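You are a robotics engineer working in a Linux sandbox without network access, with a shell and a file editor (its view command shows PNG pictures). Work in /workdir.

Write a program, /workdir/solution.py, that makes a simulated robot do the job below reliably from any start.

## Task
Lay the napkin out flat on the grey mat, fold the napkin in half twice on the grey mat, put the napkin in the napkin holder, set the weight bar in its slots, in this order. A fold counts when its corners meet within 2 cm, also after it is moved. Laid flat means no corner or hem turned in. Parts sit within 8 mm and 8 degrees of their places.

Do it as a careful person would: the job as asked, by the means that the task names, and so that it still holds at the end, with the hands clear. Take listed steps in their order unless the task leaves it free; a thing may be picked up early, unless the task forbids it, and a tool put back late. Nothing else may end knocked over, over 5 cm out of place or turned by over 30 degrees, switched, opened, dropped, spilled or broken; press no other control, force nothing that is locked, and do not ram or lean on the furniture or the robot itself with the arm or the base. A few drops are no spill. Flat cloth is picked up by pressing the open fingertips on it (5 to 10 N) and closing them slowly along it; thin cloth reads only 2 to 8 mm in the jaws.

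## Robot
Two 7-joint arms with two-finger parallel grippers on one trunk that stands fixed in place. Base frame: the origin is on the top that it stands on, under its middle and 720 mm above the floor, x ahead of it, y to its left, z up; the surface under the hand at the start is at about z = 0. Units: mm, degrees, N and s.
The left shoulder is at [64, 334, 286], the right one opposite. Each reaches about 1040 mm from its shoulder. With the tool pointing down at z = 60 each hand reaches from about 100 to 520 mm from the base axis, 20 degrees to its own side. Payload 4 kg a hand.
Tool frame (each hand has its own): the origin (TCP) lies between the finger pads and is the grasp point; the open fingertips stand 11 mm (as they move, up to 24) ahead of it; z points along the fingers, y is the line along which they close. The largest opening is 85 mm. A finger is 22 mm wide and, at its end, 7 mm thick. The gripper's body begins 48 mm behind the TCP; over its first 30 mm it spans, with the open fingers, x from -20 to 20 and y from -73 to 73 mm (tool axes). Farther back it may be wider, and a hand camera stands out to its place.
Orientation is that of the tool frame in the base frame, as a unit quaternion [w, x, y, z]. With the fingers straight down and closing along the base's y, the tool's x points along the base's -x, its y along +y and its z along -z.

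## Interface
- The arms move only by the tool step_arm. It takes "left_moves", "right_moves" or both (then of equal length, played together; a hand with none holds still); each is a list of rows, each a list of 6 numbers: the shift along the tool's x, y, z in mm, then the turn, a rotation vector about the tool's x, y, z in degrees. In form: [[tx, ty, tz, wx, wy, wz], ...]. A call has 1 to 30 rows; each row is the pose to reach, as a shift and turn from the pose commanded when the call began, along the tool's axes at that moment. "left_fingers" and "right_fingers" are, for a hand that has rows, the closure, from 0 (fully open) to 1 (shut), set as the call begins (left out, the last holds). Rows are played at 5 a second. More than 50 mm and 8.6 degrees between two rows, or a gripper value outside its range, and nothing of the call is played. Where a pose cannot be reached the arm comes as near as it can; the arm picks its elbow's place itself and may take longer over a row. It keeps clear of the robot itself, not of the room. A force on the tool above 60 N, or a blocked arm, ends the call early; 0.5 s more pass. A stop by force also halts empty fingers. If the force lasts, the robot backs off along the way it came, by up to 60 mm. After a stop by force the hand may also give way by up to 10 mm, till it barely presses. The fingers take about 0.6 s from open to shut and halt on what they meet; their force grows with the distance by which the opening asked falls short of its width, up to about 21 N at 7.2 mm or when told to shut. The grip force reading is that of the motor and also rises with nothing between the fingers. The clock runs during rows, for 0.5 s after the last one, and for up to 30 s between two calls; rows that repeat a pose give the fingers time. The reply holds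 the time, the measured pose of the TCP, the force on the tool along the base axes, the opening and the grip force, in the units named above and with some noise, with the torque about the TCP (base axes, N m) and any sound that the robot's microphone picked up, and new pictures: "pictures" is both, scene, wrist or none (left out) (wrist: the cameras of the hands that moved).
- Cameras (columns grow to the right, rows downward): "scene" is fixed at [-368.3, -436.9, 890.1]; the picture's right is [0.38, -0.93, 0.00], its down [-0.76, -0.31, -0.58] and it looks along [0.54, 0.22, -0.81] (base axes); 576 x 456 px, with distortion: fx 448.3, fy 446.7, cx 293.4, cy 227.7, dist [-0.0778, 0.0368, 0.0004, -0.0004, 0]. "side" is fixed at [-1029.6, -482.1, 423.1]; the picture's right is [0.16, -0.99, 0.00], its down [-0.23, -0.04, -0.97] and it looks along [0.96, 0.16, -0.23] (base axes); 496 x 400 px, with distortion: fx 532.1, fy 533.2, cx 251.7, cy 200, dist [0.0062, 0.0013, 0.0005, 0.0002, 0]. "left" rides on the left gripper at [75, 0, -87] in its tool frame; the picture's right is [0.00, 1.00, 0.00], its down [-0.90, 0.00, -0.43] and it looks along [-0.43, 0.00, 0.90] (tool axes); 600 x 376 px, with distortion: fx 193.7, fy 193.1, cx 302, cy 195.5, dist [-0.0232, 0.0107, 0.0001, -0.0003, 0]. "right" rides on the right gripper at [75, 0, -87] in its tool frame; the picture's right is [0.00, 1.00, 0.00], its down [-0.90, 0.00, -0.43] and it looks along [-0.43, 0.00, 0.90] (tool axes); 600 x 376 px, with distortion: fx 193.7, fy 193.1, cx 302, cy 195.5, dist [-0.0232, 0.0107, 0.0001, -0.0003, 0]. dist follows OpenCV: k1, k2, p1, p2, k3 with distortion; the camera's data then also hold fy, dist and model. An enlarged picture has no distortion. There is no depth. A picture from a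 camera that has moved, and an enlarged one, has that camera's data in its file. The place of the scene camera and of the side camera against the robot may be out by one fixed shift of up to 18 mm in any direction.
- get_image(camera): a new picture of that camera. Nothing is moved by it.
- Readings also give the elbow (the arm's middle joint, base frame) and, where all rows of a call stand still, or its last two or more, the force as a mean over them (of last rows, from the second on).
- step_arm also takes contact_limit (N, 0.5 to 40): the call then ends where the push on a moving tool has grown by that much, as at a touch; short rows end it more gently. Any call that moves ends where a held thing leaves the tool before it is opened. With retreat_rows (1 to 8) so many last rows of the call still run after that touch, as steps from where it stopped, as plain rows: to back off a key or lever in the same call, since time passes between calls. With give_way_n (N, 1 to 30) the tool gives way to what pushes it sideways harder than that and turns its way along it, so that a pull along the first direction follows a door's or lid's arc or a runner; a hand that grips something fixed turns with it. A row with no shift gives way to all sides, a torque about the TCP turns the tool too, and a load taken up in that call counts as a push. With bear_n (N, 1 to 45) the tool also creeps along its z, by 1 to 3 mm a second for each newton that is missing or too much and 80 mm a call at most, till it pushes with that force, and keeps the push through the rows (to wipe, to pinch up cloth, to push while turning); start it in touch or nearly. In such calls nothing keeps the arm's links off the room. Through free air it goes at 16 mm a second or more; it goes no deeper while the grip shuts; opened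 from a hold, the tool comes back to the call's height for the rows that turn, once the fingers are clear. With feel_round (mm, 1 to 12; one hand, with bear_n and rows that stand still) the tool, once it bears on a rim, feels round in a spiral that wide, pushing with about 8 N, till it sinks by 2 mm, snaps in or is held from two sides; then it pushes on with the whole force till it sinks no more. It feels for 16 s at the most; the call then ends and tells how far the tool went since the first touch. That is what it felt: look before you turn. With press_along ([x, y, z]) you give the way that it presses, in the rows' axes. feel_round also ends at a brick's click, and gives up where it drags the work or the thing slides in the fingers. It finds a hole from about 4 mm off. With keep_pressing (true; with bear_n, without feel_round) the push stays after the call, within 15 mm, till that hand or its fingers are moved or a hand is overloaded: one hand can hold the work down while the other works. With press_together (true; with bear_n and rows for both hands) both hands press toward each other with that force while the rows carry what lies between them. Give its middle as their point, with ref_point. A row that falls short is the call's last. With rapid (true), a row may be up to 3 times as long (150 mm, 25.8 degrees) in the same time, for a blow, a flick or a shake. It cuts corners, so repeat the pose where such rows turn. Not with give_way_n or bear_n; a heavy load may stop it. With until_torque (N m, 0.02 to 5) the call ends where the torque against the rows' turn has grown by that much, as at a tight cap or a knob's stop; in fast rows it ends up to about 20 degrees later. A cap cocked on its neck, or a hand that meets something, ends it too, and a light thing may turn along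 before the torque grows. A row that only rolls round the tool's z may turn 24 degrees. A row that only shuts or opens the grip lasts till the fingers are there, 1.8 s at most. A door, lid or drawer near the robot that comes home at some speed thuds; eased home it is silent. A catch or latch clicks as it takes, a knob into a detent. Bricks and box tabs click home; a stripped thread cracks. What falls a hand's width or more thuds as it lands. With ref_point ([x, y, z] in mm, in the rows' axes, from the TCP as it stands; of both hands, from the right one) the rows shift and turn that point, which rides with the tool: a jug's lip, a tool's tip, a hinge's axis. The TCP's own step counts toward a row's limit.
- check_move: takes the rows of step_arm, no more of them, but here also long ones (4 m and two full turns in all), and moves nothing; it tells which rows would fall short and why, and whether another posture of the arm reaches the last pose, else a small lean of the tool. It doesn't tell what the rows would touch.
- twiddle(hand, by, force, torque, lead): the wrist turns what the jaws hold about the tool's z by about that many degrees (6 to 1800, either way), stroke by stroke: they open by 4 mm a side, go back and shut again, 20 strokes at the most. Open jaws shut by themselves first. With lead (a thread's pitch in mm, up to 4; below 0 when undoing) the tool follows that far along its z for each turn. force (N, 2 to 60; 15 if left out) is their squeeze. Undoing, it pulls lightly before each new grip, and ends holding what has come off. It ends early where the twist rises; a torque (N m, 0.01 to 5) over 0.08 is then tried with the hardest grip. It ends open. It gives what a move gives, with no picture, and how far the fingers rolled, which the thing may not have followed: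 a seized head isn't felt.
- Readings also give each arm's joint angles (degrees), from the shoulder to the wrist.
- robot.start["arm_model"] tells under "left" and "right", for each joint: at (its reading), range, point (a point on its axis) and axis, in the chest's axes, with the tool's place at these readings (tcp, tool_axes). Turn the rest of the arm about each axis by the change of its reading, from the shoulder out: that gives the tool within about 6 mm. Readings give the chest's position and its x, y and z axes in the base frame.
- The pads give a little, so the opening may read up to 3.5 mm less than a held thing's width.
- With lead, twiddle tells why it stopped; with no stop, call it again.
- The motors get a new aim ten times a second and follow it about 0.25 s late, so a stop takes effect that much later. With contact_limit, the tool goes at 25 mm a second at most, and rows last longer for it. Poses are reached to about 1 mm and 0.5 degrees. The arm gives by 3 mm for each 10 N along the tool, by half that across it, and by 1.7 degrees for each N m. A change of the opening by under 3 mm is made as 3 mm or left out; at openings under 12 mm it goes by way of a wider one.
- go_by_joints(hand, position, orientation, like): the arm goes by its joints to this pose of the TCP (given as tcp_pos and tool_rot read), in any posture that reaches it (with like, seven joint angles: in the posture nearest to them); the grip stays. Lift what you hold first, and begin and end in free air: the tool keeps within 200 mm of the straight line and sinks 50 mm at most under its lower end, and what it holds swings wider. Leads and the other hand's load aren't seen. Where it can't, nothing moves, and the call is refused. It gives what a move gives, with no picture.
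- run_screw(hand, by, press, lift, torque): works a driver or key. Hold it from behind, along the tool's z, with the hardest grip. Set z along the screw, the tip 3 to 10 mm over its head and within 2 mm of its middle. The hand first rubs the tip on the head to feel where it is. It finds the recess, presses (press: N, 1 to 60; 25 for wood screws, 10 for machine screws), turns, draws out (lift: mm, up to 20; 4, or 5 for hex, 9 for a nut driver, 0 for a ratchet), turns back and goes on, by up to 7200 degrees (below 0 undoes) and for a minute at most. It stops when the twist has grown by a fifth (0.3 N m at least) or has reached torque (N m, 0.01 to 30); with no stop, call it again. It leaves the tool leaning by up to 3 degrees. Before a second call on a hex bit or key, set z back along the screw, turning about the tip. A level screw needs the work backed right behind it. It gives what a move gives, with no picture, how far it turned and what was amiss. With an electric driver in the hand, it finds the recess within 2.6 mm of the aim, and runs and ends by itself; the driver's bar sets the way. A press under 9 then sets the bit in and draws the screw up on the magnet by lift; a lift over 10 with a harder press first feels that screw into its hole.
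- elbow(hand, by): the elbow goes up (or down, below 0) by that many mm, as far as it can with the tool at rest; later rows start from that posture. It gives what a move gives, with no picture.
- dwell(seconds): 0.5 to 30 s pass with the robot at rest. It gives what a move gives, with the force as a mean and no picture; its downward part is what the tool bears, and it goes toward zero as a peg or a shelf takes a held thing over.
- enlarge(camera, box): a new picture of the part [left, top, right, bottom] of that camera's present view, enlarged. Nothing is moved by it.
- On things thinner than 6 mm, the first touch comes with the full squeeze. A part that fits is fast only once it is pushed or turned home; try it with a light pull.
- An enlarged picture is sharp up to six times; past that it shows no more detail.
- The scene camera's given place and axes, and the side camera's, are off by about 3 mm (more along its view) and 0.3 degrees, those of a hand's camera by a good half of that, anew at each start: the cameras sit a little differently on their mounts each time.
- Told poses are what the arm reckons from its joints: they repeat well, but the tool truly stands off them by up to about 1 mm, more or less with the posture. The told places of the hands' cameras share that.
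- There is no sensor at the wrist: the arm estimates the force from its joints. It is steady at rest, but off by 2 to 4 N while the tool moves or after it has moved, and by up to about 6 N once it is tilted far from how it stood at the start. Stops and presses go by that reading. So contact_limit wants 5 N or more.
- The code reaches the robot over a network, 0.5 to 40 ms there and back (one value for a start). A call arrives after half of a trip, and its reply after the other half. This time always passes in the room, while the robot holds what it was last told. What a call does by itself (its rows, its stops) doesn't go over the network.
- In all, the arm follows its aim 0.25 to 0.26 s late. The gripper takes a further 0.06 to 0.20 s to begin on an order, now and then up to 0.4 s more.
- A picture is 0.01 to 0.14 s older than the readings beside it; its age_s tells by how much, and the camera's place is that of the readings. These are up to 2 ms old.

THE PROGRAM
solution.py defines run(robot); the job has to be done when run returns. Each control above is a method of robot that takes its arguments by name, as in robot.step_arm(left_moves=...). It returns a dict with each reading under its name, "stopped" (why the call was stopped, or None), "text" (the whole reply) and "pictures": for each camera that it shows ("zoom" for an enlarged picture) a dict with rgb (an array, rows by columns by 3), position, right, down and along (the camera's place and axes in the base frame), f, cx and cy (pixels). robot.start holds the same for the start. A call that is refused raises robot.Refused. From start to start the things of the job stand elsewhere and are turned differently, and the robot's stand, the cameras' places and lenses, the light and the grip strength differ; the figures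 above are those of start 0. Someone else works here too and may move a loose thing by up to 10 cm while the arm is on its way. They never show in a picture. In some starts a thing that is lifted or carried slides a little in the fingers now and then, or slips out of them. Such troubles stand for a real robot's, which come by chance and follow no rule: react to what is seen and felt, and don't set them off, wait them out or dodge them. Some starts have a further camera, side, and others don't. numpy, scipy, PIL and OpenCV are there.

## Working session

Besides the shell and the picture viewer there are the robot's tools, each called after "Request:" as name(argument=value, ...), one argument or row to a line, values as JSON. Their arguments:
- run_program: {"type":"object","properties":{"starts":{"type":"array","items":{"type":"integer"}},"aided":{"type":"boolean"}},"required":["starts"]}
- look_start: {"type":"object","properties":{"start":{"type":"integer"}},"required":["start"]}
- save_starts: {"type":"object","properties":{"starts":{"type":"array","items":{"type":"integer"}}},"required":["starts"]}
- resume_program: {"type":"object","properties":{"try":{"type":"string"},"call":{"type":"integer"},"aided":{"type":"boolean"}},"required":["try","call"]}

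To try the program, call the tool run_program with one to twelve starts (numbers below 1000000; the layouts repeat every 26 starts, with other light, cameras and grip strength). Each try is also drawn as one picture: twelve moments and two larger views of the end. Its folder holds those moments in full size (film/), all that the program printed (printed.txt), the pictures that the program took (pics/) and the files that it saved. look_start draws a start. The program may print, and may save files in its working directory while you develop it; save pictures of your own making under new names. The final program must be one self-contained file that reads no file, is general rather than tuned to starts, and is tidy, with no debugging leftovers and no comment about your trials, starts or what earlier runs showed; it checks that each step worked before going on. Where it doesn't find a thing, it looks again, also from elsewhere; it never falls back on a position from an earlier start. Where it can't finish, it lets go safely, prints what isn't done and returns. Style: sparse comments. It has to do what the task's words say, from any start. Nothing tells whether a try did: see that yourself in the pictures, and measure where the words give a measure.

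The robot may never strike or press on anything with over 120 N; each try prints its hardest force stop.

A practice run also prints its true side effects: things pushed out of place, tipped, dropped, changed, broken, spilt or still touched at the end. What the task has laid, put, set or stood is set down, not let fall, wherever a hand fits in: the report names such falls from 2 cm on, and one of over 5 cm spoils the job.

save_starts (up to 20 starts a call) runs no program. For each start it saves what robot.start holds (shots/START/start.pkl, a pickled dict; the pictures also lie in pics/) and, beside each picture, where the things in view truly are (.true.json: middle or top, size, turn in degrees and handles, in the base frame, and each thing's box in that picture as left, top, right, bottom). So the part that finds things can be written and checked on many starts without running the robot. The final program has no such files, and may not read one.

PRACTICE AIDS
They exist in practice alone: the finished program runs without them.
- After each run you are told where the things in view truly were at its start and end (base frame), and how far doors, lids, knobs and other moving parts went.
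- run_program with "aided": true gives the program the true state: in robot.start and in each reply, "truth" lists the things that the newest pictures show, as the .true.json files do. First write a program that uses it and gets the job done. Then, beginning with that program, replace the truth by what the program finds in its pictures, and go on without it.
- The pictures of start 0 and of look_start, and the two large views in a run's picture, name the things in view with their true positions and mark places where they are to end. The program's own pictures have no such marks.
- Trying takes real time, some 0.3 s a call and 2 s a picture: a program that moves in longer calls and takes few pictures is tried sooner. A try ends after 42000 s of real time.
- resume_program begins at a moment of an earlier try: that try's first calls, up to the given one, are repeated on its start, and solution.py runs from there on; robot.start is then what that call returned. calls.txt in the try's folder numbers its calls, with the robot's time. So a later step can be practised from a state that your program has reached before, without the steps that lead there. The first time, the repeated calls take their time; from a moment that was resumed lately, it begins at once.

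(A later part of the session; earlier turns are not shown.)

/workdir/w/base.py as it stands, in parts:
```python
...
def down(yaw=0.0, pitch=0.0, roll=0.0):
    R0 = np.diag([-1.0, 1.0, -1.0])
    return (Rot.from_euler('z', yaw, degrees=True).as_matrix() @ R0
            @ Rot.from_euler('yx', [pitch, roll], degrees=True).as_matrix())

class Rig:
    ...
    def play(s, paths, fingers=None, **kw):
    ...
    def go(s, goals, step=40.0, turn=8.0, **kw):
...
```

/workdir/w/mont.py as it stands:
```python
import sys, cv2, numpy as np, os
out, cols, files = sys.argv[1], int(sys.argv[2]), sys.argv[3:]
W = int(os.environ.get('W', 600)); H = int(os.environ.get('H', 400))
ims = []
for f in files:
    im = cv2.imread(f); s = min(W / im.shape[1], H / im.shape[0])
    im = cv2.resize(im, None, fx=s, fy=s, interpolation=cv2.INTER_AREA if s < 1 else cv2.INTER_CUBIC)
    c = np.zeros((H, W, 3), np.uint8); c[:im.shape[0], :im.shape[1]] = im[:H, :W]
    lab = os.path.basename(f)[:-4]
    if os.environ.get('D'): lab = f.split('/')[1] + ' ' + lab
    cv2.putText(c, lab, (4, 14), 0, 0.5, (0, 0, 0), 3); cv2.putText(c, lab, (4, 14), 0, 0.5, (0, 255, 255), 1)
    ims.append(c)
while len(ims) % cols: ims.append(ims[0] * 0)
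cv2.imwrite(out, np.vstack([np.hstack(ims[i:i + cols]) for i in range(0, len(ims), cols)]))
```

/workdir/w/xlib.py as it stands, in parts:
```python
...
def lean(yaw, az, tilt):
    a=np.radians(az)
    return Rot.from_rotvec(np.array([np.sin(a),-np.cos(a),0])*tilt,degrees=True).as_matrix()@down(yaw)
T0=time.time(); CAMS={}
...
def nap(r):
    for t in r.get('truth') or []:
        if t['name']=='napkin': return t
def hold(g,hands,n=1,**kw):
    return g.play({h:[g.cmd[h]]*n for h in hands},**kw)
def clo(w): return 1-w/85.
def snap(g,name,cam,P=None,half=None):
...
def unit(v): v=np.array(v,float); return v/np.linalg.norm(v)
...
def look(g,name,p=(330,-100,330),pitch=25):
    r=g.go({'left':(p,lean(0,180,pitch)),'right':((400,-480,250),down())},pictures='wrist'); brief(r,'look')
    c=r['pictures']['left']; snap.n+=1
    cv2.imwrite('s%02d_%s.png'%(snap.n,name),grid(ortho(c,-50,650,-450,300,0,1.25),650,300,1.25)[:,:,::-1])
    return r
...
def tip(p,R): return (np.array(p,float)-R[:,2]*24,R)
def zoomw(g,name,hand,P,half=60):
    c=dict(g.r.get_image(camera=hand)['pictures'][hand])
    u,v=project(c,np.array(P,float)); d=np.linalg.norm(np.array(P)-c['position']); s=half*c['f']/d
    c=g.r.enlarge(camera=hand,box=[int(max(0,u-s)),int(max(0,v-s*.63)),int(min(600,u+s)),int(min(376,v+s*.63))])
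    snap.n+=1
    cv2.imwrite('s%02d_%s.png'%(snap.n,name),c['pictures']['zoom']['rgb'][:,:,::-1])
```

View /workdir/w/a.png

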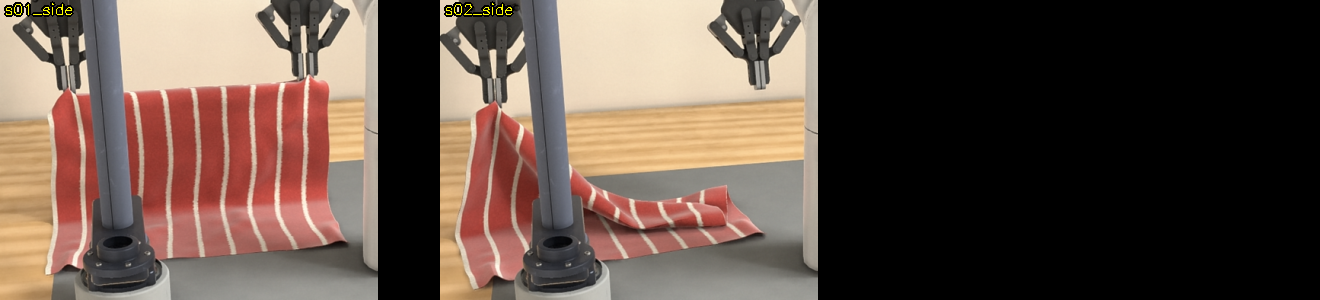

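```bash
cd /workdir
cat >> w/xlib.py <<'EOF'
def brief(r,tag=''):
    print(tag,r['time'],'real %.0f'%(time.time()-T0),(r['stopped'] or '')[:60],*['%s%s F%s w%.1f'%(h[0],np.round(r[h+'_tcp_pos']).astype(int).tolist(),np.round(r[h+'_wrist_force']).astype(int).tolist(),r[h+'_grip_width']) for h in('left','right')],end=' ')
    t=nap(r)
    if t: print('| own',str(np.array(t['own_corners']).astype(int).tolist()).replace(' ',''),t['lies_open'],t['top_z'],end='')
    print()
def pinch4(g,goals,w=36,force=7,slack=None):
    hs=list(goals)
    at=lambda p,R,z:(np.array([p[0],p[1],z])-R[:,2]*24+[0,0,11*abs(R[2,0])],R)
    g.go({h:at(p,R,40) for h,(p,R) in goals.items()},fingers={h:clo(w) for h in hs})
    r=g.go({h:at(p,R,2) for h,(p,R) in goals.items()},step=20)
    r=hold(g,hs,3,bear_n=force); brief(r,'bear')
    if len(hs)==2:
        e=np.r_[unit(goals['right'][0]-goals['left'][0]),0]*(w/2 if slack is None else slack)
        r=g.go({'left':(g.cmd['left'][0]+e,None),'right':(g.cmd['right'][0]-e,None)},step=7,bear_n=force); brief(r,'slack')
    r=hold(g,hs,2,bear_n=force,fingers={h:1 for h in hs}); brief(r,'close')
    return r
def tipof(g,h): p,R=g.cmd[h]; return p+R[:,2]*24
def arc(g,ends,H,rots,parts=((0,.5),(.5,.8),(.8,1)),zend=16,view=None,n=22):
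    a={h:tipof(g,h) for h in ends}; R0={h:g.cmd[h][1] for h in ends}
    def P(t):
        th=np.pi*t; s=(1-np.cos(th))/2; s=0.5*s+0.5*t
        out={}
        for h in ends:
            z=a[h][2]*(1-t)+zend*t+H*max(0,np.sin(th))**0.9
            k=min(1,max(0,(t-0.2)/0.65))
            R=R0[h]@Rot.from_rotvec(Rot.from_matrix(R0[h].T@rots[h]).as_rotvec()*k).as_matrix()
            out[h]=tip((*(a[h][:2]+(np.array(ends[h])-a[h][:2])*s),z),R)
        return out
    for t0,t1 in parts:
        ps=[P(t) for t in np.linspace(t0,t1,int((t1-t0)*n)+2)[1:]]
        r=g.play({h:[p[h] for p in ps] for h in ends}); brief(r,'arc')
        if view: snap(g,'side',*view)
    return r
EOF
cat > w/exp5.py <<'EOF'
def run(robot):
    g = Rig(robot)
    r=g.go({'left':((500,70,120),down()),'right':((500,-275,120),down())},fingers={'left':0,'right':0})
    A,B=np.array([476,83.]),np.array([469,-290.])
    a=A+[-12,-24]; b=B+[-12,24]
    pinch4(g,{'left':(a,down()),'right':(b,down())})
    d=np.linalg.norm(g.cmd['left'][0]-g.cmd['right'][0])/2
    R=lean(0,180,35)
    arc(g,{'left':(120,-96+d),'right':(120,-96-d)},160,{'left':R,'right':R},view=('side',(280,-100,80),260))
    snap(g,'l','left'); snap(g,'r','right')
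    r=hold(g,['left','right'],3,fingers={'left':0.4,'right':0.4}); brief(r,'open')
    r=g.go({h:(g.cmd[h][0]+[40,0,90],None) for h in('left','right')}); brief(r,'up')
    snap(g,'l','left'); snap(g,'r','right')
    r=g.go({'left':((300,60,230),None),'right':((350,-400,230),down())})
    look(g,'top',(330,-100,250),15)
EOF
cat w/base.py w/cam.py w/xlib.py w/exp5.py > solution.py
```

```text
(no output)
```

Request:
resume_program(
  try="runs/007_start15",
  call=46,
  aided=true,
)

```text
start 15: the program ran to its end; ended at 90 s after 21 calls; force stops 0; side effects: none; picture: runs/011_start15/film.png
truly, at the start (base frame, mm): napkin middle [253.0, -35.0, 11.0], its own corners [[91.0, 86.0, 1.0], [154.0, -182.0, 1.0], [311.0, -185.0, 3.0], [283.0, 127.0, 2.0]], 54% lying open; grey mat top [182.0, -180.0, 0.0], turned -90.0 degrees; napkin holder top [100.0, -580.0, 4.0], turned -90.0 degrees; weight bar middle [294.0, -616.0, 17.0], turned -77.0 degrees
truly, at the end (base frame, mm): napkin middle [210.0, -76.0, 5.0], its own corners [[104.0, 102.0, 1.0], [117.0, -272.0, 3.0], [402.0, -118.0, 4.0], [111.0, 74.0, 4.0]], 54% lying open; grey mat top [182.0, -180.0, 0.0], turned -90.0 degrees; napkin holder top [100.0, -580.0, 4.0], turned -90.0 degrees; weight bar middle [294.0, -616.0, 17.0], turned -77.0 degrees; napkin holder middle [100.0, -580.0, 21.0], turned -90.0 degrees
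bear 69.3 real 10  l[465, 59, 24] F[-1, 2, 8] w36.7 r[459, -267, 24] F[0, 2, 5] w36.1 | own [[106,82,1],[105,-269,5],[469,-290,0],[476,83,0]] 0.96 17.0
slack 70.4 real 14  l[466, 42, 24] F[0, 4, 8] w36.7 r[460, -249, 24] F[1, 0, 6] w36.1 | own [[109,91,1],[105,-271,5],[470,-273,0],[477,66,0]] 0.94 16.0
close 76.1 real 38  l[465, 40, 25] F[0, 2, 6] w1.7 r[460, -248, 25] F[2, 2, 6] w1.7 | own [[118,102,1],[107,-273,3],[470,-256,0],[476,50,0]] 0.92 23.0
arc 79.0 real 49  l[300, 44, 189] F[0, 0, -1] w1.7 r[296, -245, 190] F[2, 3, 1] w0.0 | own [[104,100,1],[115,-272,3],[442,-160,4],[271,59,142]] 0.65 185.0
arc 81.0 real 58  l[183, 47, 130] F[0, 1, -1] w1.7 r[182, -243, 131] F[1, 3, 2] w0.0 | own [[104,100,1],[116,-271,3],[410,-120,4],[147,57,89]] 0.55 135.0
arc 82.5 real 65  l[132, 48, 34] F[0, 1, -1] w1.7 r[133, -242, 34] F[0, 0, 1] w0.0 | own [[104,103,1],[117,-271,3],[402,-119,4],[110,66,2]] 0.54 40.0
open 84.3 real 72  l[132, 48, 35] F[0, 1, -1] w51.2 r[133, -242, 34] F[0, 0, 1] w51.5 | own [[104,102,1],[117,-272,3],[402,-118,4],[111,74,4]] 0.54 27.0
up 85.4 real 73  l[174, 48, 124] F[0, 0, -2] w51.2 r[173, -241, 124] F[0, 2, 0] w51.5 | own [[104,102,1],[117,-272,3],[402,-118,4],[111,74,4]] 0.54 27.0
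look 89.8 real 77  l[332, -100, 247] F[0, 0, -1] w51.2 r[400, -480, 249] F[0, 2, 1] w51.5 | own [[104,102,1],[117,-272,3],[402,-118,4],[111,74,4]] 0.54 27.0
```

```bash
cd /workdir; d=$(ls -d runs/* | tail -1); W=440 H=300 python3 w/mont.py w/a.png 3 $d/s??_*.png
```

```text
(no output)
```

View /workdir/w/a.png

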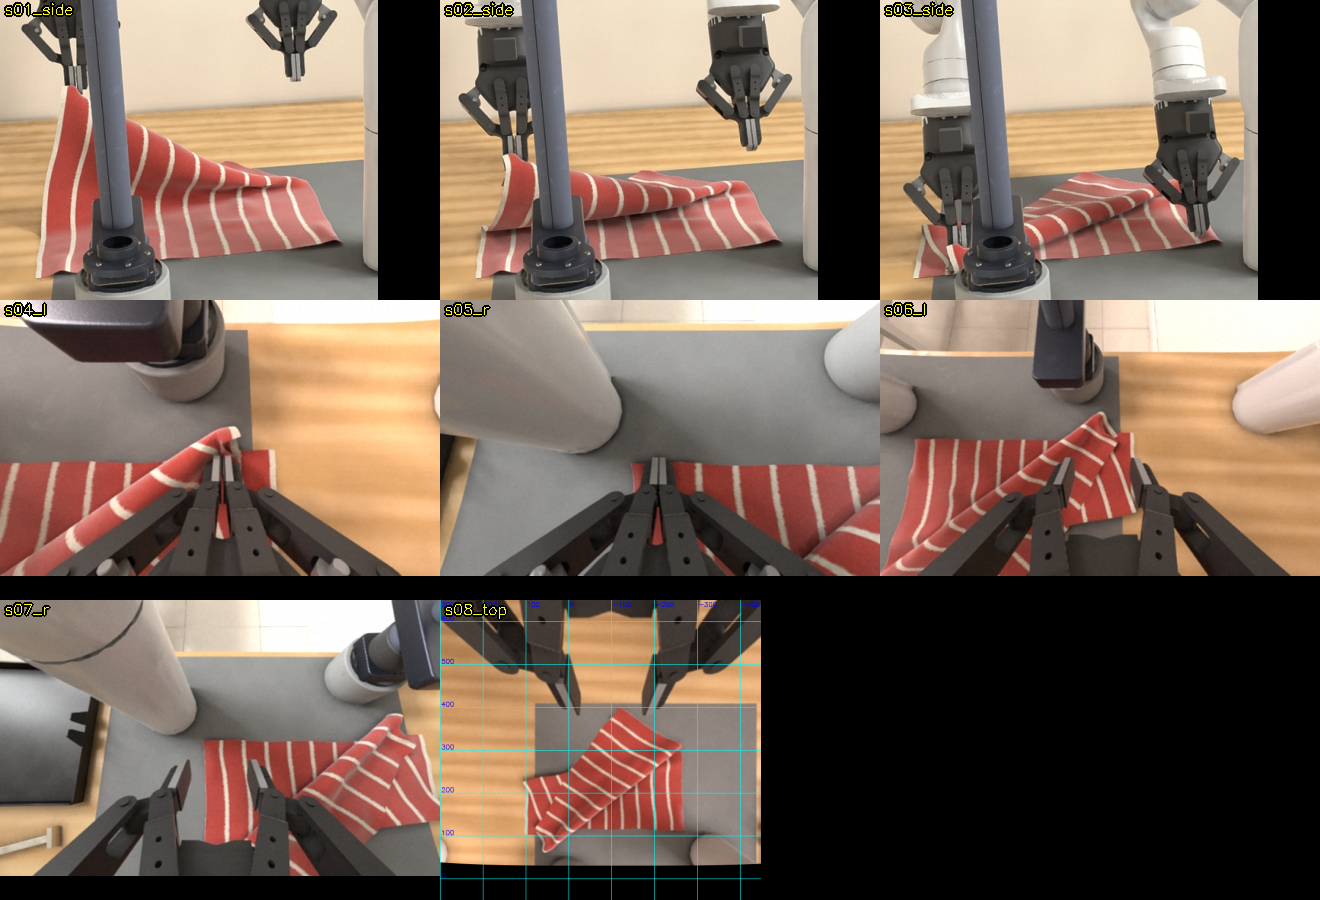

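```bash
cd /workdir
cat >> w/xlib.py <<'EOF'
def through(g,keys,step=25,**kw):
    "keys: hand -> list of (tip, R)"
    n=len(next(iter(keys.values()))); paths={h:[] for h in keys}; cur={h:(tipof(g,h),g.cmd[h][1]) for h in keys}
    for i in range(n):
        m=1
        for h in keys:
            p,R=keys[h][i]; m=max(m,int(np.ceil(np.linalg.norm(np.array(p)-cur[h][0])/step)),int(np.ceil(np.degrees(Rot.from_matrix(cur[h][1].T@R).magnitude())/6)))
        for h in keys:
            p,R=keys[h][i]; p=np.array(p,float); v=Rot.from_matrix(cur[h][1].T@R).as_rotvec()
            paths[h]+=[tip(cur[h][0]+(p-cur[h][0])*k/m,cur[h][1]@Rot.from_rotvec(v*k/m).as_matrix()) for k in range(1,m+1)]
            cur[h]=(p,R)
    return g.play(paths,**kw)
EOF
cat > w/exp7.py <<'EOF'
def run(robot):
    g = Rig(robot)
    RL,RR=down(90),lean(90,270,12)
    r=g.go({'left':((300,40,120),RL),'right':((310,-240,120),RR)},fingers={'left':0.4,'right':0.4})
    pinch4(g,{'left':(np.array([291,42.]),RL),'right':(np.array([287,-240.]),RR)},w=50,slack=0)
    zoomw(g,'l','left',tipof(g,'left'),50); zoomw(g,'r','right',tipof(g,'right'),50)
    yl,yr=tipof(g,'left')[1]-2,tipof(g,'right')[1]+2
    K=lambda *ks:{'left':[((x,yl,z),lean(90,180,t)) for x,z,t in ks],'right':[((x,yr,z),lean(90,180,t)) for x,z,t in ks]}
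    r=through(g,{'left':[((291,yl,100),RL)],'right':[((287,yr,100),RR)]}); brief(r,'lift')
    snap(g,'side','side',(280,-100,80),260)
    r=through(g,K((260,190,10),(220,190,15))); brief(r,'hang')
    snap(g,'side','side',(280,-100,80),260)
    r=through(g,K((225,160,15),(260,135,20),(300,90,25))); brief(r,'lay')
    snap(g,'scene','scene',(280,-100,80),260)
    r=through(g,K((360,35,35),(390,15,40))); brief(r,'lay')
    snap(g,'side','side',(280,-100,80),260)
    r=hold(g,['left','right'],3,fingers={'left':0.75,'right':0.75}); brief(r,'open')
    r=through(g,K((430,45,40),(430,120,20))); brief(r,'up')
    snap(g,'side','side',(280,-100,30),260)
    r=g.go({'left':((380,60,230),down()),'right':((400,-400,230),down())},fingers={'left':0,'right':0})
    look(g,'top',(380,-100,250),10)
EOF
cat w/base.py w/cam.py w/xlib.py w/exp7.py > solution.py
```

```text
(no output)
```

Request:
resume_program(
  try="runs/007_start15",
  call=46,
  aided=true,
)

```text
start 15: the program ran to its end; ended at 92 s after 25 calls; force stops 0; side effects: none; picture: runs/012_start15/film.png
truly, at the start (base frame, mm): napkin middle [253.0, -35.0, 11.0], its own corners [[91.0, 86.0, 1.0], [154.0, -182.0, 1.0], [311.0, -185.0, 3.0], [283.0, 127.0, 2.0]], 54% lying open; grey mat top [182.0, -180.0, 0.0], turned -90.0 degrees; napkin holder top [100.0, -580.0, 4.0], turned -90.0 degrees; weight bar middle [294.0, -616.0, 17.0], turned -77.0 degrees
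truly, at the end (base frame, mm): napkin middle [286.0, -27.0, 11.0], its own corners [[257.0, 110.0, 1.0], [107.0, -136.0, 3.0], [415.0, -119.0, 9.0], [272.0, 67.0, 8.0]], 48% lying open; grey mat top [182.0, -180.0, 0.0], turned -90.0 degrees; napkin holder top [100.0, -580.0, 4.0], turned -90.0 degrees; weight bar middle [294.0, -616.0, 17.0], turned -77.0 degrees; napkin holder middle [100.0, -580.0, 21.0], turned -90.0 degrees
bear 68.4 real 9  l[292, 42, 22] F[0, 1, 10] w50.1 r[289, -235, 25] F[3, 3, 2] w51.2 | own [[106,82,1],[105,-269,5],[469,-288,9],[473,82,13]] 0.96 17.0
slack 69.8 real 12  l[292, 42, 22] F[-1, 1, 8] w50.1 r[288, -235, 24] F[1, 3, 4] w49.6 | own [[106,82,1],[105,-269,5],[469,-288,9],[473,82,13]] 0.96 17.0
close 75.5 real 37  l[292, 42, 25] F[1, 1, 6] w3.6 r[289, -235, 27] F[1, 3, 6] w6.4 | own [[138,106,1],[117,-265,3],[447,-290,10],[452,81,13]] 0.86 20.0
stopped stopped in row 3 (right hand): the held thing left the tool; the commanded pose is now the measured one
lift 76.6 real 43 stopped in row 3 (right hand): the held thing left the tool; l[291, 41, 85] F[0, 0, -1] w2.0 r[287, -234, 87] F[-1, 0, 1] w0.0 | own [[149,117,1],[116,-256,3],[445,-277,10],[421,90,13]] 0.82 78.0
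hang 78.9 real 55  l[226, 40, 214] F[0, 1, -1] w2.0 r[226, -238, 213] F[1, 2, 1] w0.0 | own [[222,88,34],[115,-159,4],[412,-119,10],[206,27,32]] 0.41 207.0
lay 81.6 real 69  l[309, 40, 112] F[-1, 1, -1] w2.0 r[310, -238, 112] F[0, 1, 1] w0.0 | own [[238,83,1],[114,-159,4],[412,-119,9],[246,75,11]] 0.43 106.0
lay 83.5 real 80  l[405, 39, 34] F[0, 1, -1] w2.0 r[406, -238, 33] F[1, 2, 0] w0.0 | own [[258,110,2],[107,-136,3],[415,-119,9],[272,67,9]] 0.47 45.0
open 84.8 real 85  l[404, 39, 34] F[0, 0, -2] w20.7 r[405, -238, 33] F[1, 2, 1] w20.7 | own [[257,110,1],[107,-136,3],[415,-119,9],[272,67,8]] 0.48 45.0
up 86.5 real 88  l[437, 39, 143] F[0, 2, 0] w20.7 r[438, -238, 143] F[0, 1, -1] w20.7 | own [[257,110,1],[107,-136,3],[415,-119,9],[272,67,8]] 0.48 45.0
look 92.5 real 93  l[380, -99, 251] F[0, 0, -1] w85.1 r[400, -480, 250] F[0, 2, 3] w85.1 | own [[257,110,1],[107,-136,3],[415,-119,9],[272,67,8]] 0.48 45.0
```

```bash
cd /workdir; d=$(ls -d runs/* | tail -1); W=400 H=300 python3 w/mont.py w/a.png 4 $d/s??_*.png
```

```text
(no output)
```

View /workdir/w/a.png

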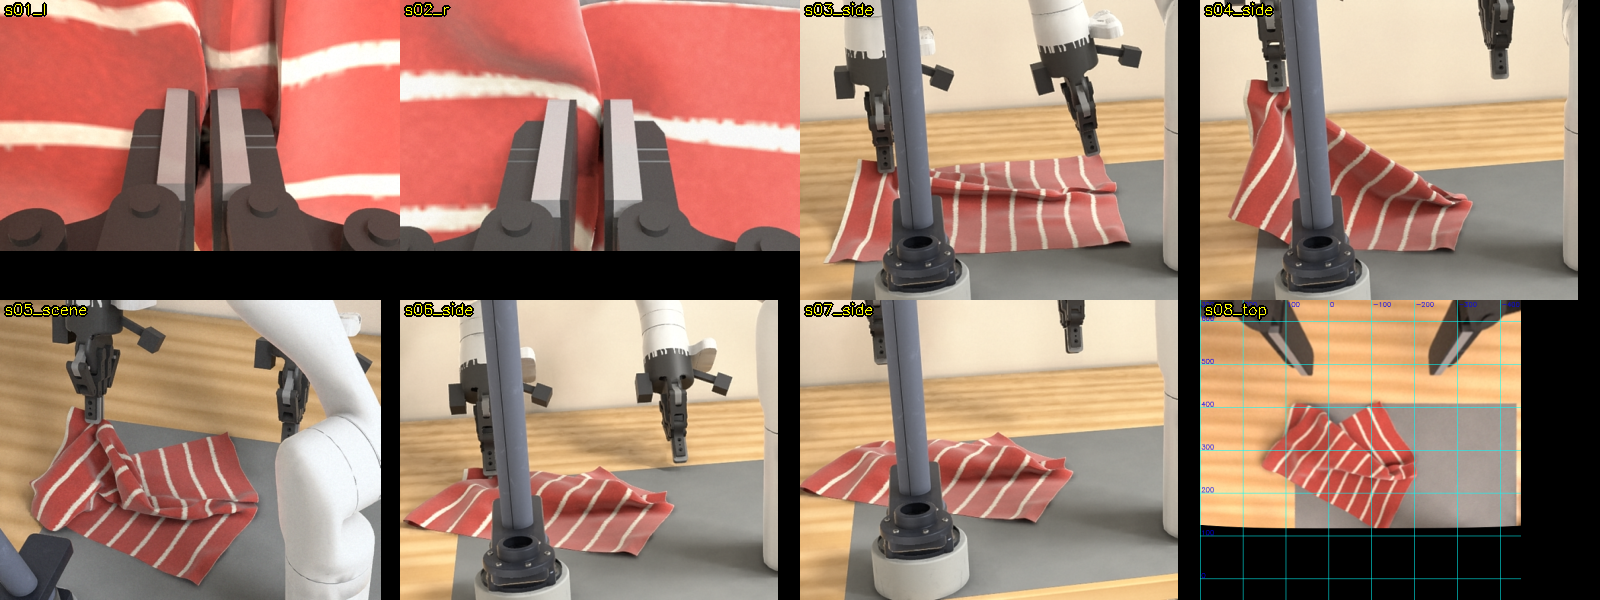

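```bash
cd /workdir; cat > w/exp8.py <<'EOF'
def run(robot):
    g = Rig(robot)
    R=down(15); h='left'
    for w,steps,y in((50,1,-150),(85,1,-150),(50,4,-150)):
        C=np.array(nap(g.last)['own_corners']); x=(C[0,0]+C[1,0])/2+22
        g.go({h:((x,y,80),R)},fingers={h:clo(w)})
        g.go({h:((x,y,26 if w<60 else 16),R)},step=20)
        r=hold(g,[h],3,bear_n=7); brief(r,'bear')
        for k in range(1,steps+1):
            r=hold(g,[h],2,bear_n=7,fingers={h:clo(w*(1-k/steps))}); brief(r,'close')
            if k==2: snap(g,'half','side',(x,y,15),45)
        snap(g,'shut%d'%w,'side',(x,y,15),45)
        p=g.cmd[h][0].copy()
        r=g.go({h:(p+[0,0,15],None)},step=15); brief(r,'lift')
        snap(g,'lift%d'%w,'side',(x,y,25),45)
        r=g.go({h:(p+[0,0,70],None)},step=25); brief(r,'lift')
        snap(g,'lift%d'%w,'side',(x,y,75),45)
        r=g.go({h:(p+[-15,0,1],None)},step=25)
        r=hold(g,[h],2,fingers={h:clo(w)})
        r=g.go({h:(p+[-15,0,60],None)}); brief(r,'free')
EOF
cat w/base.py w/cam.py w/xlib.py w/exp8.py > solution.py
```

```text
(no output)
```

Request:
resume_program(
  try="runs/007_start15",
  call=46,
  aided=true,
)

```text
start 15: the program ran to its end; ended at 113 s after 41 calls; force stops 0; side effects: none; picture: runs/013_start15/film.png
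truly, at the start (base frame, mm): napkin middle [253.0, -35.0, 11.0], its own corners [[91.0, 86.0, 1.0], [154.0, -182.0, 1.0], [311.0, -185.0, 3.0], [283.0, 127.0, 2.0]], 54% lying open; grey mat top [182.0, -180.0, 0.0], turned -90.0 degrees; napkin holder top [100.0, -580.0, 4.0], turned -90.0 degrees; weight bar middle [294.0, -616.0, 17.0], turned -77.0 degrees
truly, at the end (base frame, mm): napkin middle [248.0, -103.0, 6.0], its own corners [[50.0, 30.0, 1.0], [87.0, -183.0, 1.0], [387.0, -289.0, 8.0], [417.0, 66.0, 13.0]], 76% lying open; grey mat top [182.0, -180.0, 0.0], turned -90.0 degrees; napkin holder top [100.0, -580.0, 4.0], turned -90.0 degrees; weight bar middle [294.0, -616.0, 17.0], turned -77.0 degrees; napkin holder middle [100.0, -580.0, 21.0], turned -90.0 degrees
,[467,-289,9],[469,82,13]] 0.94 17.0
lift 73.0 real 31  l[129, -150, 37] F[-1, 1, 0] w2.5 r[400, -481, 248] F[0, 2, 0] w47.3 | own [[97,76,1],[96,-249,3],[467,-289,9],[469,82,13]] 0.94 26.0
lift 74.2 real 36  l[128, -150, 92] F[1, 2, -1] w2.5 r[400, -481, 248] F[0, 2, 0] w47.3 | own [[86,65,1],[88,-212,1],[452,-291,9],[456,79,13]] 0.88 82.0
free 78.4 real 51  l[113, -150, 83] F[0, 1, -1] w50.7 r[400, -480, 248] F[0, 2, 0] w47.3 | own [[85,72,1],[91,-240,4],[444,-290,9],[455,75,13]] 0.91 27.0
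bear 82.0 real 56  l[110, -149, 12] F[0, 2, 8] w85.7 r[400, -481, 248] F[0, 2, 0] w47.3 | own [[85,72,1],[91,-240,4],[444,-290,9],[455,75,13]] 0.91 27.0
close 87.7 real 79  l[110, -149, 25] F[0, 3, 7] w4.5 r[400, -481, 248] F[0, 2, 0] w47.3 | own [[67,31,1],[85,-199,17],[434,-292,8],[436,75,13]] 0.82 32.0
lift 89.0 real 85  l[110, -148, 36] F[0, 1, 0] w2.8 r[400, -481, 248] F[0, 2, 0] w47.3 | own [[68,34,1],[89,-203,2],[432,-292,8],[437,75,13]] 0.82 42.0
lift 90.1 real 90  l[110, -149, 92] F[0, 1, -2] w2.8 r[400, -481, 248] F[0, 2, 0] w47.3 | own [[61,29,1],[83,-141,10],[407,-291,8],[430,69,13]] 0.75 97.0
free 94.5 real 106  l[95, -149, 82] F[0, 1, 0] w85.1 r[400, -481, 248] F[0, 2, 0] w47.3 | own [[61,37,1],[89,-181,1],[408,-290,8],[430,69,13]] 0.79 33.0
bear 97.9 real 111  l[98, -150, 22] F[1, 2, 8] w51.2 r[400, -481, 248] F[0, 2, 0] w47.3 | own [[61,37,1],[90,-183,0],[408,-290,8],[430,69,13]] 0.79 34.0
close 99.4 real 116  l[98, -152, 24] F[1, 1, 8] w36.4 r[400, -481, 248] F[0, 2, 0] w47.3 | own [[59,33,1],[88,-179,0],[409,-290,8],[429,69,13]] 0.79 35.0
close 100.7 real 120  l[98, -152, 25] F[0, -1, 6] w24.4 r[400, -480, 248] F[0, 2, 0] w47.3 | own [[57,26,1],[87,-173,0],[409,-291,7],[426,70,13]] 0.78 36.0
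close 102.3 real 125  l[98, -151, 25] F[0, -1, 6] w12.3 r[400, -481, 248] F[0, 2, 0] w47.3 | own [[54,19,1],[85,-167,0],[409,-291,8],[423,71,13]] 0.78 37.0
close 108.0 real 148  l[98, -150, 25] F[0, 1, 8] w3.1 r[400, -481, 248] F[0, 2, 0] w47.3 | own [[51,13,1],[84,-166,1],[410,-290,8],[418,72,13]] 0.77 40.0
lift 108.7 real 152  l[97, -150, 36] F[1, 0, 0] w2.8 r[400, -481, 248] F[0, 2, 0] w47.3 | own [[52,19,1],[84,-165,1],[410,-291,8],[419,72,13]] 0.77 51.0
lift 109.8 real 157  l[98, -150, 96] F[0, 1, -1] w2.8 r[400, -481, 248] F[0, 2, 0] w47.3 | own [[50,19,1],[88,-125,44],[387,-289,8],[416,67,13]] 0.73 109.0
free 113.2 real 167  l[83, -150, 85] F[1, 1, -1] w50.4 r[400, -481, 248] F[0, 2, 0] w47.3 | own [[50,30,1],[87,-183,1],[387,-289,8],[417,66,13]] 0.76 38.0
```

```bash
cd /workdir; d=$(ls -d runs/* | tail -1); W=360 H=270 python3 w/mont.py w/a.png 4 $d/s??_*.png
```

```text
(no output)
```

View /workdir/w/a.png

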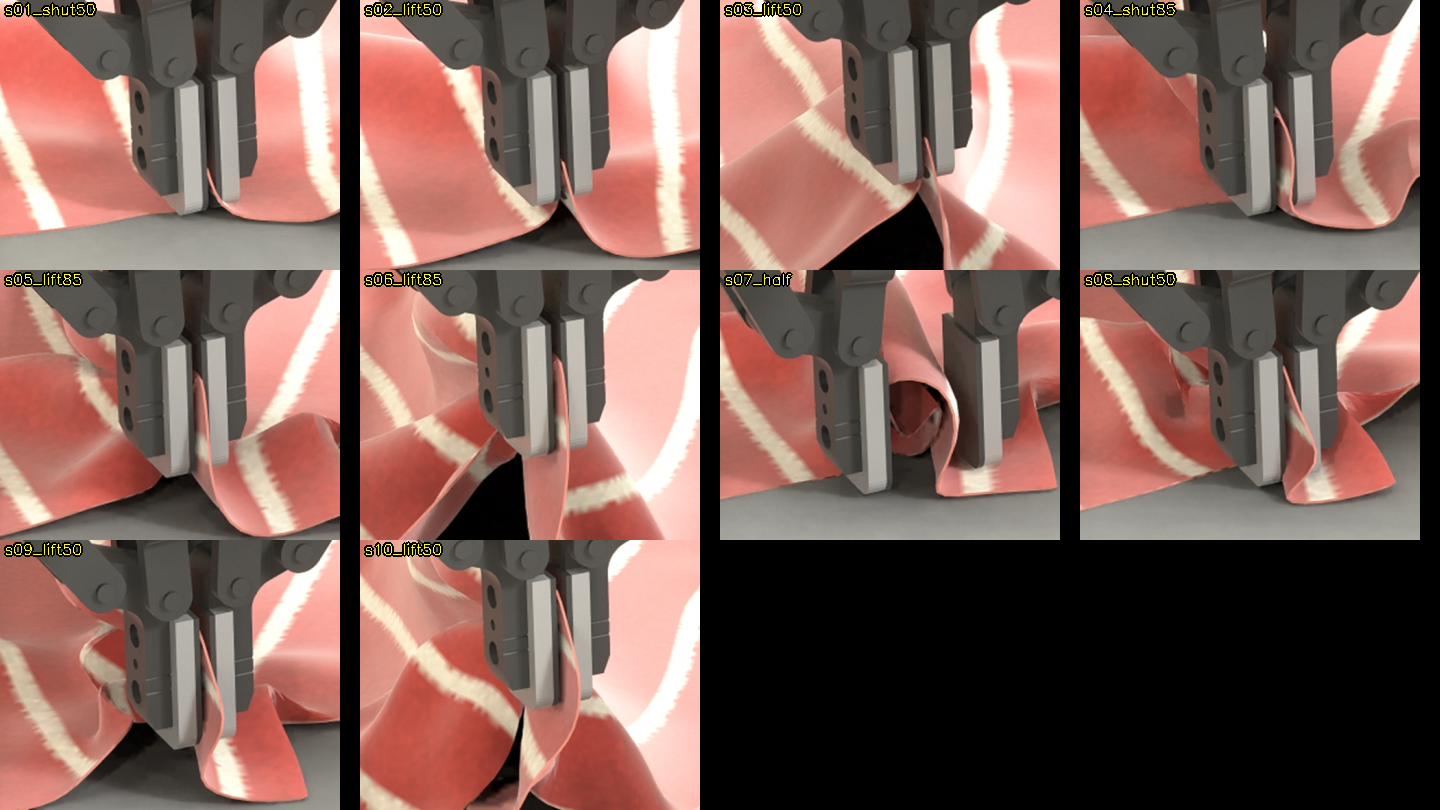

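```bash
cd /workdir
cat > w/exp9.py <<'EOF'
def campose(c,R): return (np.array(c,float)-R@np.array([75,0,-87.]),R)
def run(robot):
    g = Rig(robot); keep={}
    r=g.go({'left':campose((330,150,520),lean(90,270,25)),'right':campose((400,-560,470),lean(0,180,25))},pictures='wrist'); brief(r)
    print(r['left_joint angles'],r['left_elbow'],r['right_joint angles'],r['right_elbow'])
    keep['a']=r
    keep['zl']=robot.enlarge(camera='left',box=[130,0,470,213])
    keep['zr']=robot.enlarge(camera='right',box=[130,0,470,213])
    keep['h']=g.go({'right':campose((230,-570,270),lean(0,180,25))},pictures='wrist'); brief(keep['h'])
    keep['zh']=robot.enlarge(camera='right',box=[130,0,470,213])
    pickle.dump(keep,open('keep.pkl','wb'))
EOF
cat w/base.py w/cam.py w/xlib.py w/exp9.py > solution.py
```

```text
(no output)
```

Request:
run_program(
  starts=[0,2,5,7,9,12],
  aided=true,
)

```text
start 0: the program ran to its end; ended at 5 s after 5 calls; force stops 0; side effects: none; picture: runs/014_start0/film.png
truly, at the start (base frame, mm): napkin middle [184.0, -89.0, 10.0], its own corners [[99.0, 96.0, 8.0], [20.0, -163.0, 1.0], [156.0, -241.0, 4.0], [326.0, 29.0, 2.0]], 57% lying open; grey mat top [182.0, -180.0, 0.0], turned -90.0 degrees; napkin holder top [100.0, -580.0, 4.0], turned -90.0 degrees; weight bar middle [299.0, -519.0, 17.0], turned -112.0 degrees
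truly, at the end (base frame, mm): napkin middle [184.0, -89.0, 10.0], its own corners [[99.0, 96.0, 8.0], [20.0, -163.0, 1.0], [156.0, -241.0, 4.0], [326.0, 29.0, 2.0]], 57% lying open; grey mat top [182.0, -180.0, 0.0], turned -90.0 degrees; napkin holder top [100.0, -580.0, 4.0], turned -90.0 degrees; weight bar middle [299.0, -519.0, 17.0], turned -112.0 degrees; napkin holder middle [100.0, -580.0, 21.0], turned -90.0 degrees; fittings case leaflet middle [404.0, -480.0, -172.0], turned -90.0 degrees
 3.0 real 3  l[330, 182, 410] F[0, -2, 1] w85.1 r[431, -560, 359] F[2, 0, -1] w85.1 | own [[99,96,8],[20,-163,1],[156,-241,4],[326,29,2]] 0.57 45.0
[22.3, -7.1, 16.3, 99.4, -23.2, 84.6, 85.5] [16.1, 354.0, 704.0] [-7.9, 36.7, 37.7, 55.3, -4.9, 113.2, -138.0] [311.0, -371.1, 621.1]
 5.1 real 6  l[330, 181, 410] F[0, -3, 1] w85.1 r[261, -570, 160] F[1, 0, 0] w85.1 | own [[99,96,8],[20,-163,1],[156,-241,4],[326,29,2]] 0.57 45.0

start 2: the program ran to its end; ended at 5 s after 5 calls; force stops 0; side effects: none; picture: runs/014_start2/film.png
truly, at the start (base frame, mm): napkin middle [209.0, -63.0, 10.0], its own corners [[65.0, 79.0, 1.0], [72.0, -196.0, 1.0], [211.0, -198.0, 12.0], [352.0, 112.0, 24.0]], 56% lying open; grey mat top [182.0, -180.0, 0.0], turned -90.0 degrees; napkin holder top [100.0, -580.0, 4.0], turned -90.0 degrees; weight bar middle [273.0, -563.0, 17.0], turned -83.0 degrees; napkin holder middle [100.0, -580.0, 21.0], turned -90.0 degrees
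truly, at the end (base frame, mm): napkin middle [209.0, -63.0, 10.0], its own corners [[65.0, 79.0, 1.0], [72.0, -196.0, 1.0], [211.0, -198.0, 12.0], [352.0, 112.0, 24.0]], 56% lying open; grey mat top [182.0, -180.0, 0.0], turned -90.0 degrees; napkin holder top [100.0, -580.0, 4.0], turned -90.0 degrees; weight bar middle [273.0, -563.0, 17.0], turned -83.0 degrees; napkin holder middle [100.0, -580.0, 21.0], turned -90.0 degrees; fittings case leaflet middle [404.0, -480.0, -172.0], turned -90.0 degrees
 3.0 real 3  l[330, 182, 410] F[0, 1, 0] w85.2 r[432, -560, 360] F[1, 1, 0] w85.2 | own [[65,79,1],[72,-196,1],[211,-198,12],[352,112,24]] 0.56 41.0
[0.7, -5.9, -2.1, 98.7, -25.6, 86.3, 88.5] [16.1, 336.1, 704.0] [-5.0, 37.7, 44.5, 55.6, -8.1, 113.3, -135.2] [319.0, -360.0, 616.0]
 5.0 real 6  l[330, 181, 410] F[1, 1, 0] w85.2 r[261, -570, 159] F[1, 1, 0] w85.2 | own [[65,79,1],[72,-196,1],[211,-198,12],[352,112,24]] 0.56 41.0

start 5: the program ran to its end; ended at 5 s after 5 calls; force stops 0; side effects: none; picture: runs/014_start5/film.png
truly, at the start (base frame, mm): napkin middle [235.0, -65.0, 12.0], its own corners [[85.0, 71.0, 14.0], [97.0, -201.0, 1.0], [256.0, -192.0, 2.0], [367.0, 108.0, 3.0]], 56% lying open; grey mat top [182.0, -130.0, 0.0], turned -90.0 degrees; napkin holder top [100.0, -530.0, 4.0], turned -90.0 degrees; weight bar middle [296.0, -474.0, 17.0], turned -77.0 degrees; napkin holder middle [100.0, -530.0, 21.0], turned -90.0 degrees
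truly, at the end (base frame, mm): napkin middle [235.0, -65.0, 12.0], its own corners [[85.0, 71.0, 14.0], [97.0, -201.0, 1.0], [256.0, -192.0, 2.0], [367.0, 108.0, 3.0]], 56% lying open; grey mat top [182.0, -130.0, 0.0], turned -90.0 degrees; napkin holder top [100.0, -530.0, 4.0], turned -90.0 degrees; weight bar middle [296.0, -474.0, 17.0], turned -77.0 degrees; napkin holder middle [100.0, -530.0, 21.0], turned -90.0 degrees
 3.1 real 3  l[330, 182, 409] F[-1, -1, 0] w85.2 r[431, -560, 360] F[-2, 0, 0] w85.2 | own [[85,71,14],[97,-201,1],[256,-192,2],[367,108,3]] 0.56 50.0
[25.3, -6.8, 18.8, 99.1, -22.7, 84.9, 84.8] [19.0, 356.0, 703.9] [-13.9, 35.1, 23.6, 54.8, 1.2, 113.1, -143.6] [294.9, -394.1, 628.7]
 5.3 real 6  l[330, 182, 409] F[-1, -1, 1] w85.2 r[261, -570, 160] F[0, 1, 0] w85.2 | own [[85,71,14],[97,-201,1],[256,-192,2],[367,108,3]] 0.56 50.0

start 7: the program ran to its end; ended at 5 s after 5 calls; force stops 0; side effects: none; picture: runs/014_start7/film.png
truly, at the start (base frame, mm): napkin middle [267.0, -108.0, 11.0], its own corners [[80.0, -24.0, 1.0], [197.0, -272.0, 1.0], [341.0, -230.0, 4.0], [317.0, 104.0, 4.0]], 58% lying open; grey mat top [182.0, -180.0, 0.0], turned -90.0 degrees; napkin holder top [100.0, -580.0, 4.0], turned -90.0 degrees; weight bar middle [271.0, -450.0, 17.0], turned -79.0 degrees
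truly, at the end (base frame, mm): napkin middle [267.0, -108.0, 11.0], its own corners [[80.0, -24.0, 1.0], [197.0, -272.0, 1.0], [341.0, -230.0, 4.0], [317.0, 104.0, 4.0]], 58% lying open; grey mat top [182.0, -180.0, 0.0], turned -90.0 degrees; napkin holder top [100.0, -580.0, 4.0], turned -90.0 degrees; weight bar middle [271.0, -450.0, 17.0], turned -79.0 degrees; napkin holder middle [100.0, -580.0, 21.0], turned -90.0 degrees; fittings case leaflet middle [404.0, -480.0, -172.0], turned -90.0 degrees
 2.9 real 3  l[329, 182, 410] F[0, -1, -1] w85.1 r[431, -560, 359] F[1, -1, -1] w85.1 | own [[80,-24,1],[197,-272,1],[341,-230,4],[317,104,4]] 0.58 45.0
[21.4, -6.8, 15.6, 99.2, -23.3, 85.0, 85.4] [17.1, 352.9, 704.1] [-1.8, 39.8, 53.7, 55.8, -12.5, 114.1, -130.7] [332.8, -347.1, 606.0]
 5.1 real 5  l[330, 181, 410] F[0, -1, -1] w85.1 r[261, -570, 160] F[0, 0, -1] w85.1 | own [[80,-24,1],[197,-272,1],[341,-230,4],[317,104,4]] 0.58 45.0

start 9: the program ran to its end; ended at 5 s after 5 calls; force stops 0; side effects: none; picture: runs/014_start9/film.png
truly, at the start (base frame, mm): napkin middle [263.0, -126.0, 12.0], its own corners [[169.0, 49.0, 1.0], [106.0, -214.0, 1.0], [229.0, -245.0, 19.0], [394.0, 11.0, 32.0]], 51% lying open; grey mat top [182.0, -180.0, 0.0], turned -90.0 degrees; napkin holder top [100.0, -580.0, 4.0], turned -90.0 degrees; weight bar middle [274.0, -534.0, 17.0], turned -89.0 degrees; napkin holder middle [100.0, -580.0, 21.0], turned -90.0 degrees
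truly, at the end (base frame, mm): napkin middle [263.0, -126.0, 12.0], its own corners [[169.0, 49.0, 1.0], [106.0, -214.0, 1.0], [229.0, -245.0, 19.0], [394.0, 11.0, 32.0]], 51% lying open; grey mat top [182.0, -180.0, 0.0], turned -90.0 degrees; napkin holder top [100.0, -580.0, 4.0], turned -90.0 degrees; weight bar middle [274.0, -534.0, 17.0], turned -89.0 degrees; napkin holder middle [100.0, -580.0, 21.0], turned -90.0 degrees; fittings case leaflet middle [404.0, -480.0, -172.0], turned -90.0 degrees
 2.9 real 3  l[330, 182, 410] F[0, -1, 2] w85.1 r[431, -560, 359] F[-3, 1, -1] w85.1 | own [[169,49,1],[106,-214,1],[229,-245,19],[394,11,32]] 0.51 47.0
[16.4, -6.5, 11.3, 99.1, -23.8, 85.2, 86.4] [17.0, 348.0, 703.8] [-10.4, 35.9, 31.7, 55.1, -2.3, 113.1, -140.5] [303.9, -381.1, 625.0]
 5.0 real 5  l[330, 181, 409] F[0, -1, 2] w85.1 r[261, -570, 159] F[-1, -1, -1] w85.1 | own [[169,49,1],[106,-214,1],[229,-245,19],[394,11,32]] 0.51 47.0

start 12: the program ran to its end; ended at 5 s after 5 calls; force stops 0; side effects: none; picture: runs/014_start12/film.png
truly, at the start (base frame, mm): napkin middle [193.0, -150.0, 11.0], its own corners [[129.0, 37.0, 1.0], [25.0, -216.0, 1.0], [153.0, -303.0, 2.0], [294.0, -48.0, 3.0]], 53% lying open; grey mat top [182.0, -180.0, 0.0], turned -90.0 degrees; napkin holder top [100.0, -580.0, 4.0], turned -90.0 degrees; weight bar middle [278.0, -510.0, 17.0], turned 93.0 degrees; napkin holder middle [100.0, -580.0, 21.0], turned -90.0 degrees
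truly, at the end (base frame, mm): napkin middle [193.0, -150.0, 11.0], its own corners [[129.0, 37.0, 1.0], [25.0, -216.0, 1.0], [153.0, -303.0, 2.0], [294.0, -48.0, 3.0]], 53% lying open; grey mat top [182.0, -180.0, 0.0], turned -90.0 degrees; napkin holder top [100.0, -580.0, 4.0], turned -90.0 degrees; weight bar middle [278.0, -510.0, 17.0], turned 93.0 degrees; napkin holder middle [100.0, -580.0, 21.0], turned -90.0 degrees; fittings case leaflet middle [404.0, -480.0, -172.0], turned -90.0 degrees
 2.9 real 3  l[330, 181, 410] F[-1, 1, -1] w85.2 r[431, -560, 359] F[-2, 0, 0] w85.2 | own [[129,37,1],[25,-216,1],[153,-303,2],[294,-48,3]] 0.53 46.0
[8.3, -6.3, 4.6, 99.0, -25.0, 85.7, 87.5] [15.9, 342.1, 704.0] [-6.0, 37.3, 42.3, 55.7, -7.1, 113.1, -135.9] [315.9, -363.9, 618.0]
 5.1 real 6  l[330, 181, 410] F[-1, 1, -1] w85.2 r[261, -570, 159] F[1, 0, -1] w85.2 | own [[129,37,1],[25,-216,1],[153,-303,2],[294,-48,3]] 0.53 46.0
```

```bash
cd /workdir; ls -d runs/* | tail -6; D=1 W=400 H=251 python3 w/mont.py w/a.png 4 $(for d in $(ls -d runs/* | tail -6 | head -4); do echo $d/pics/001_left.png $d/pics/00[235]_zoom.png; done)
```

```text
runs/014_start0
runs/014_start12
runs/014_start2
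runs/014_start5
runs/014_start7
runs/014_start9
```

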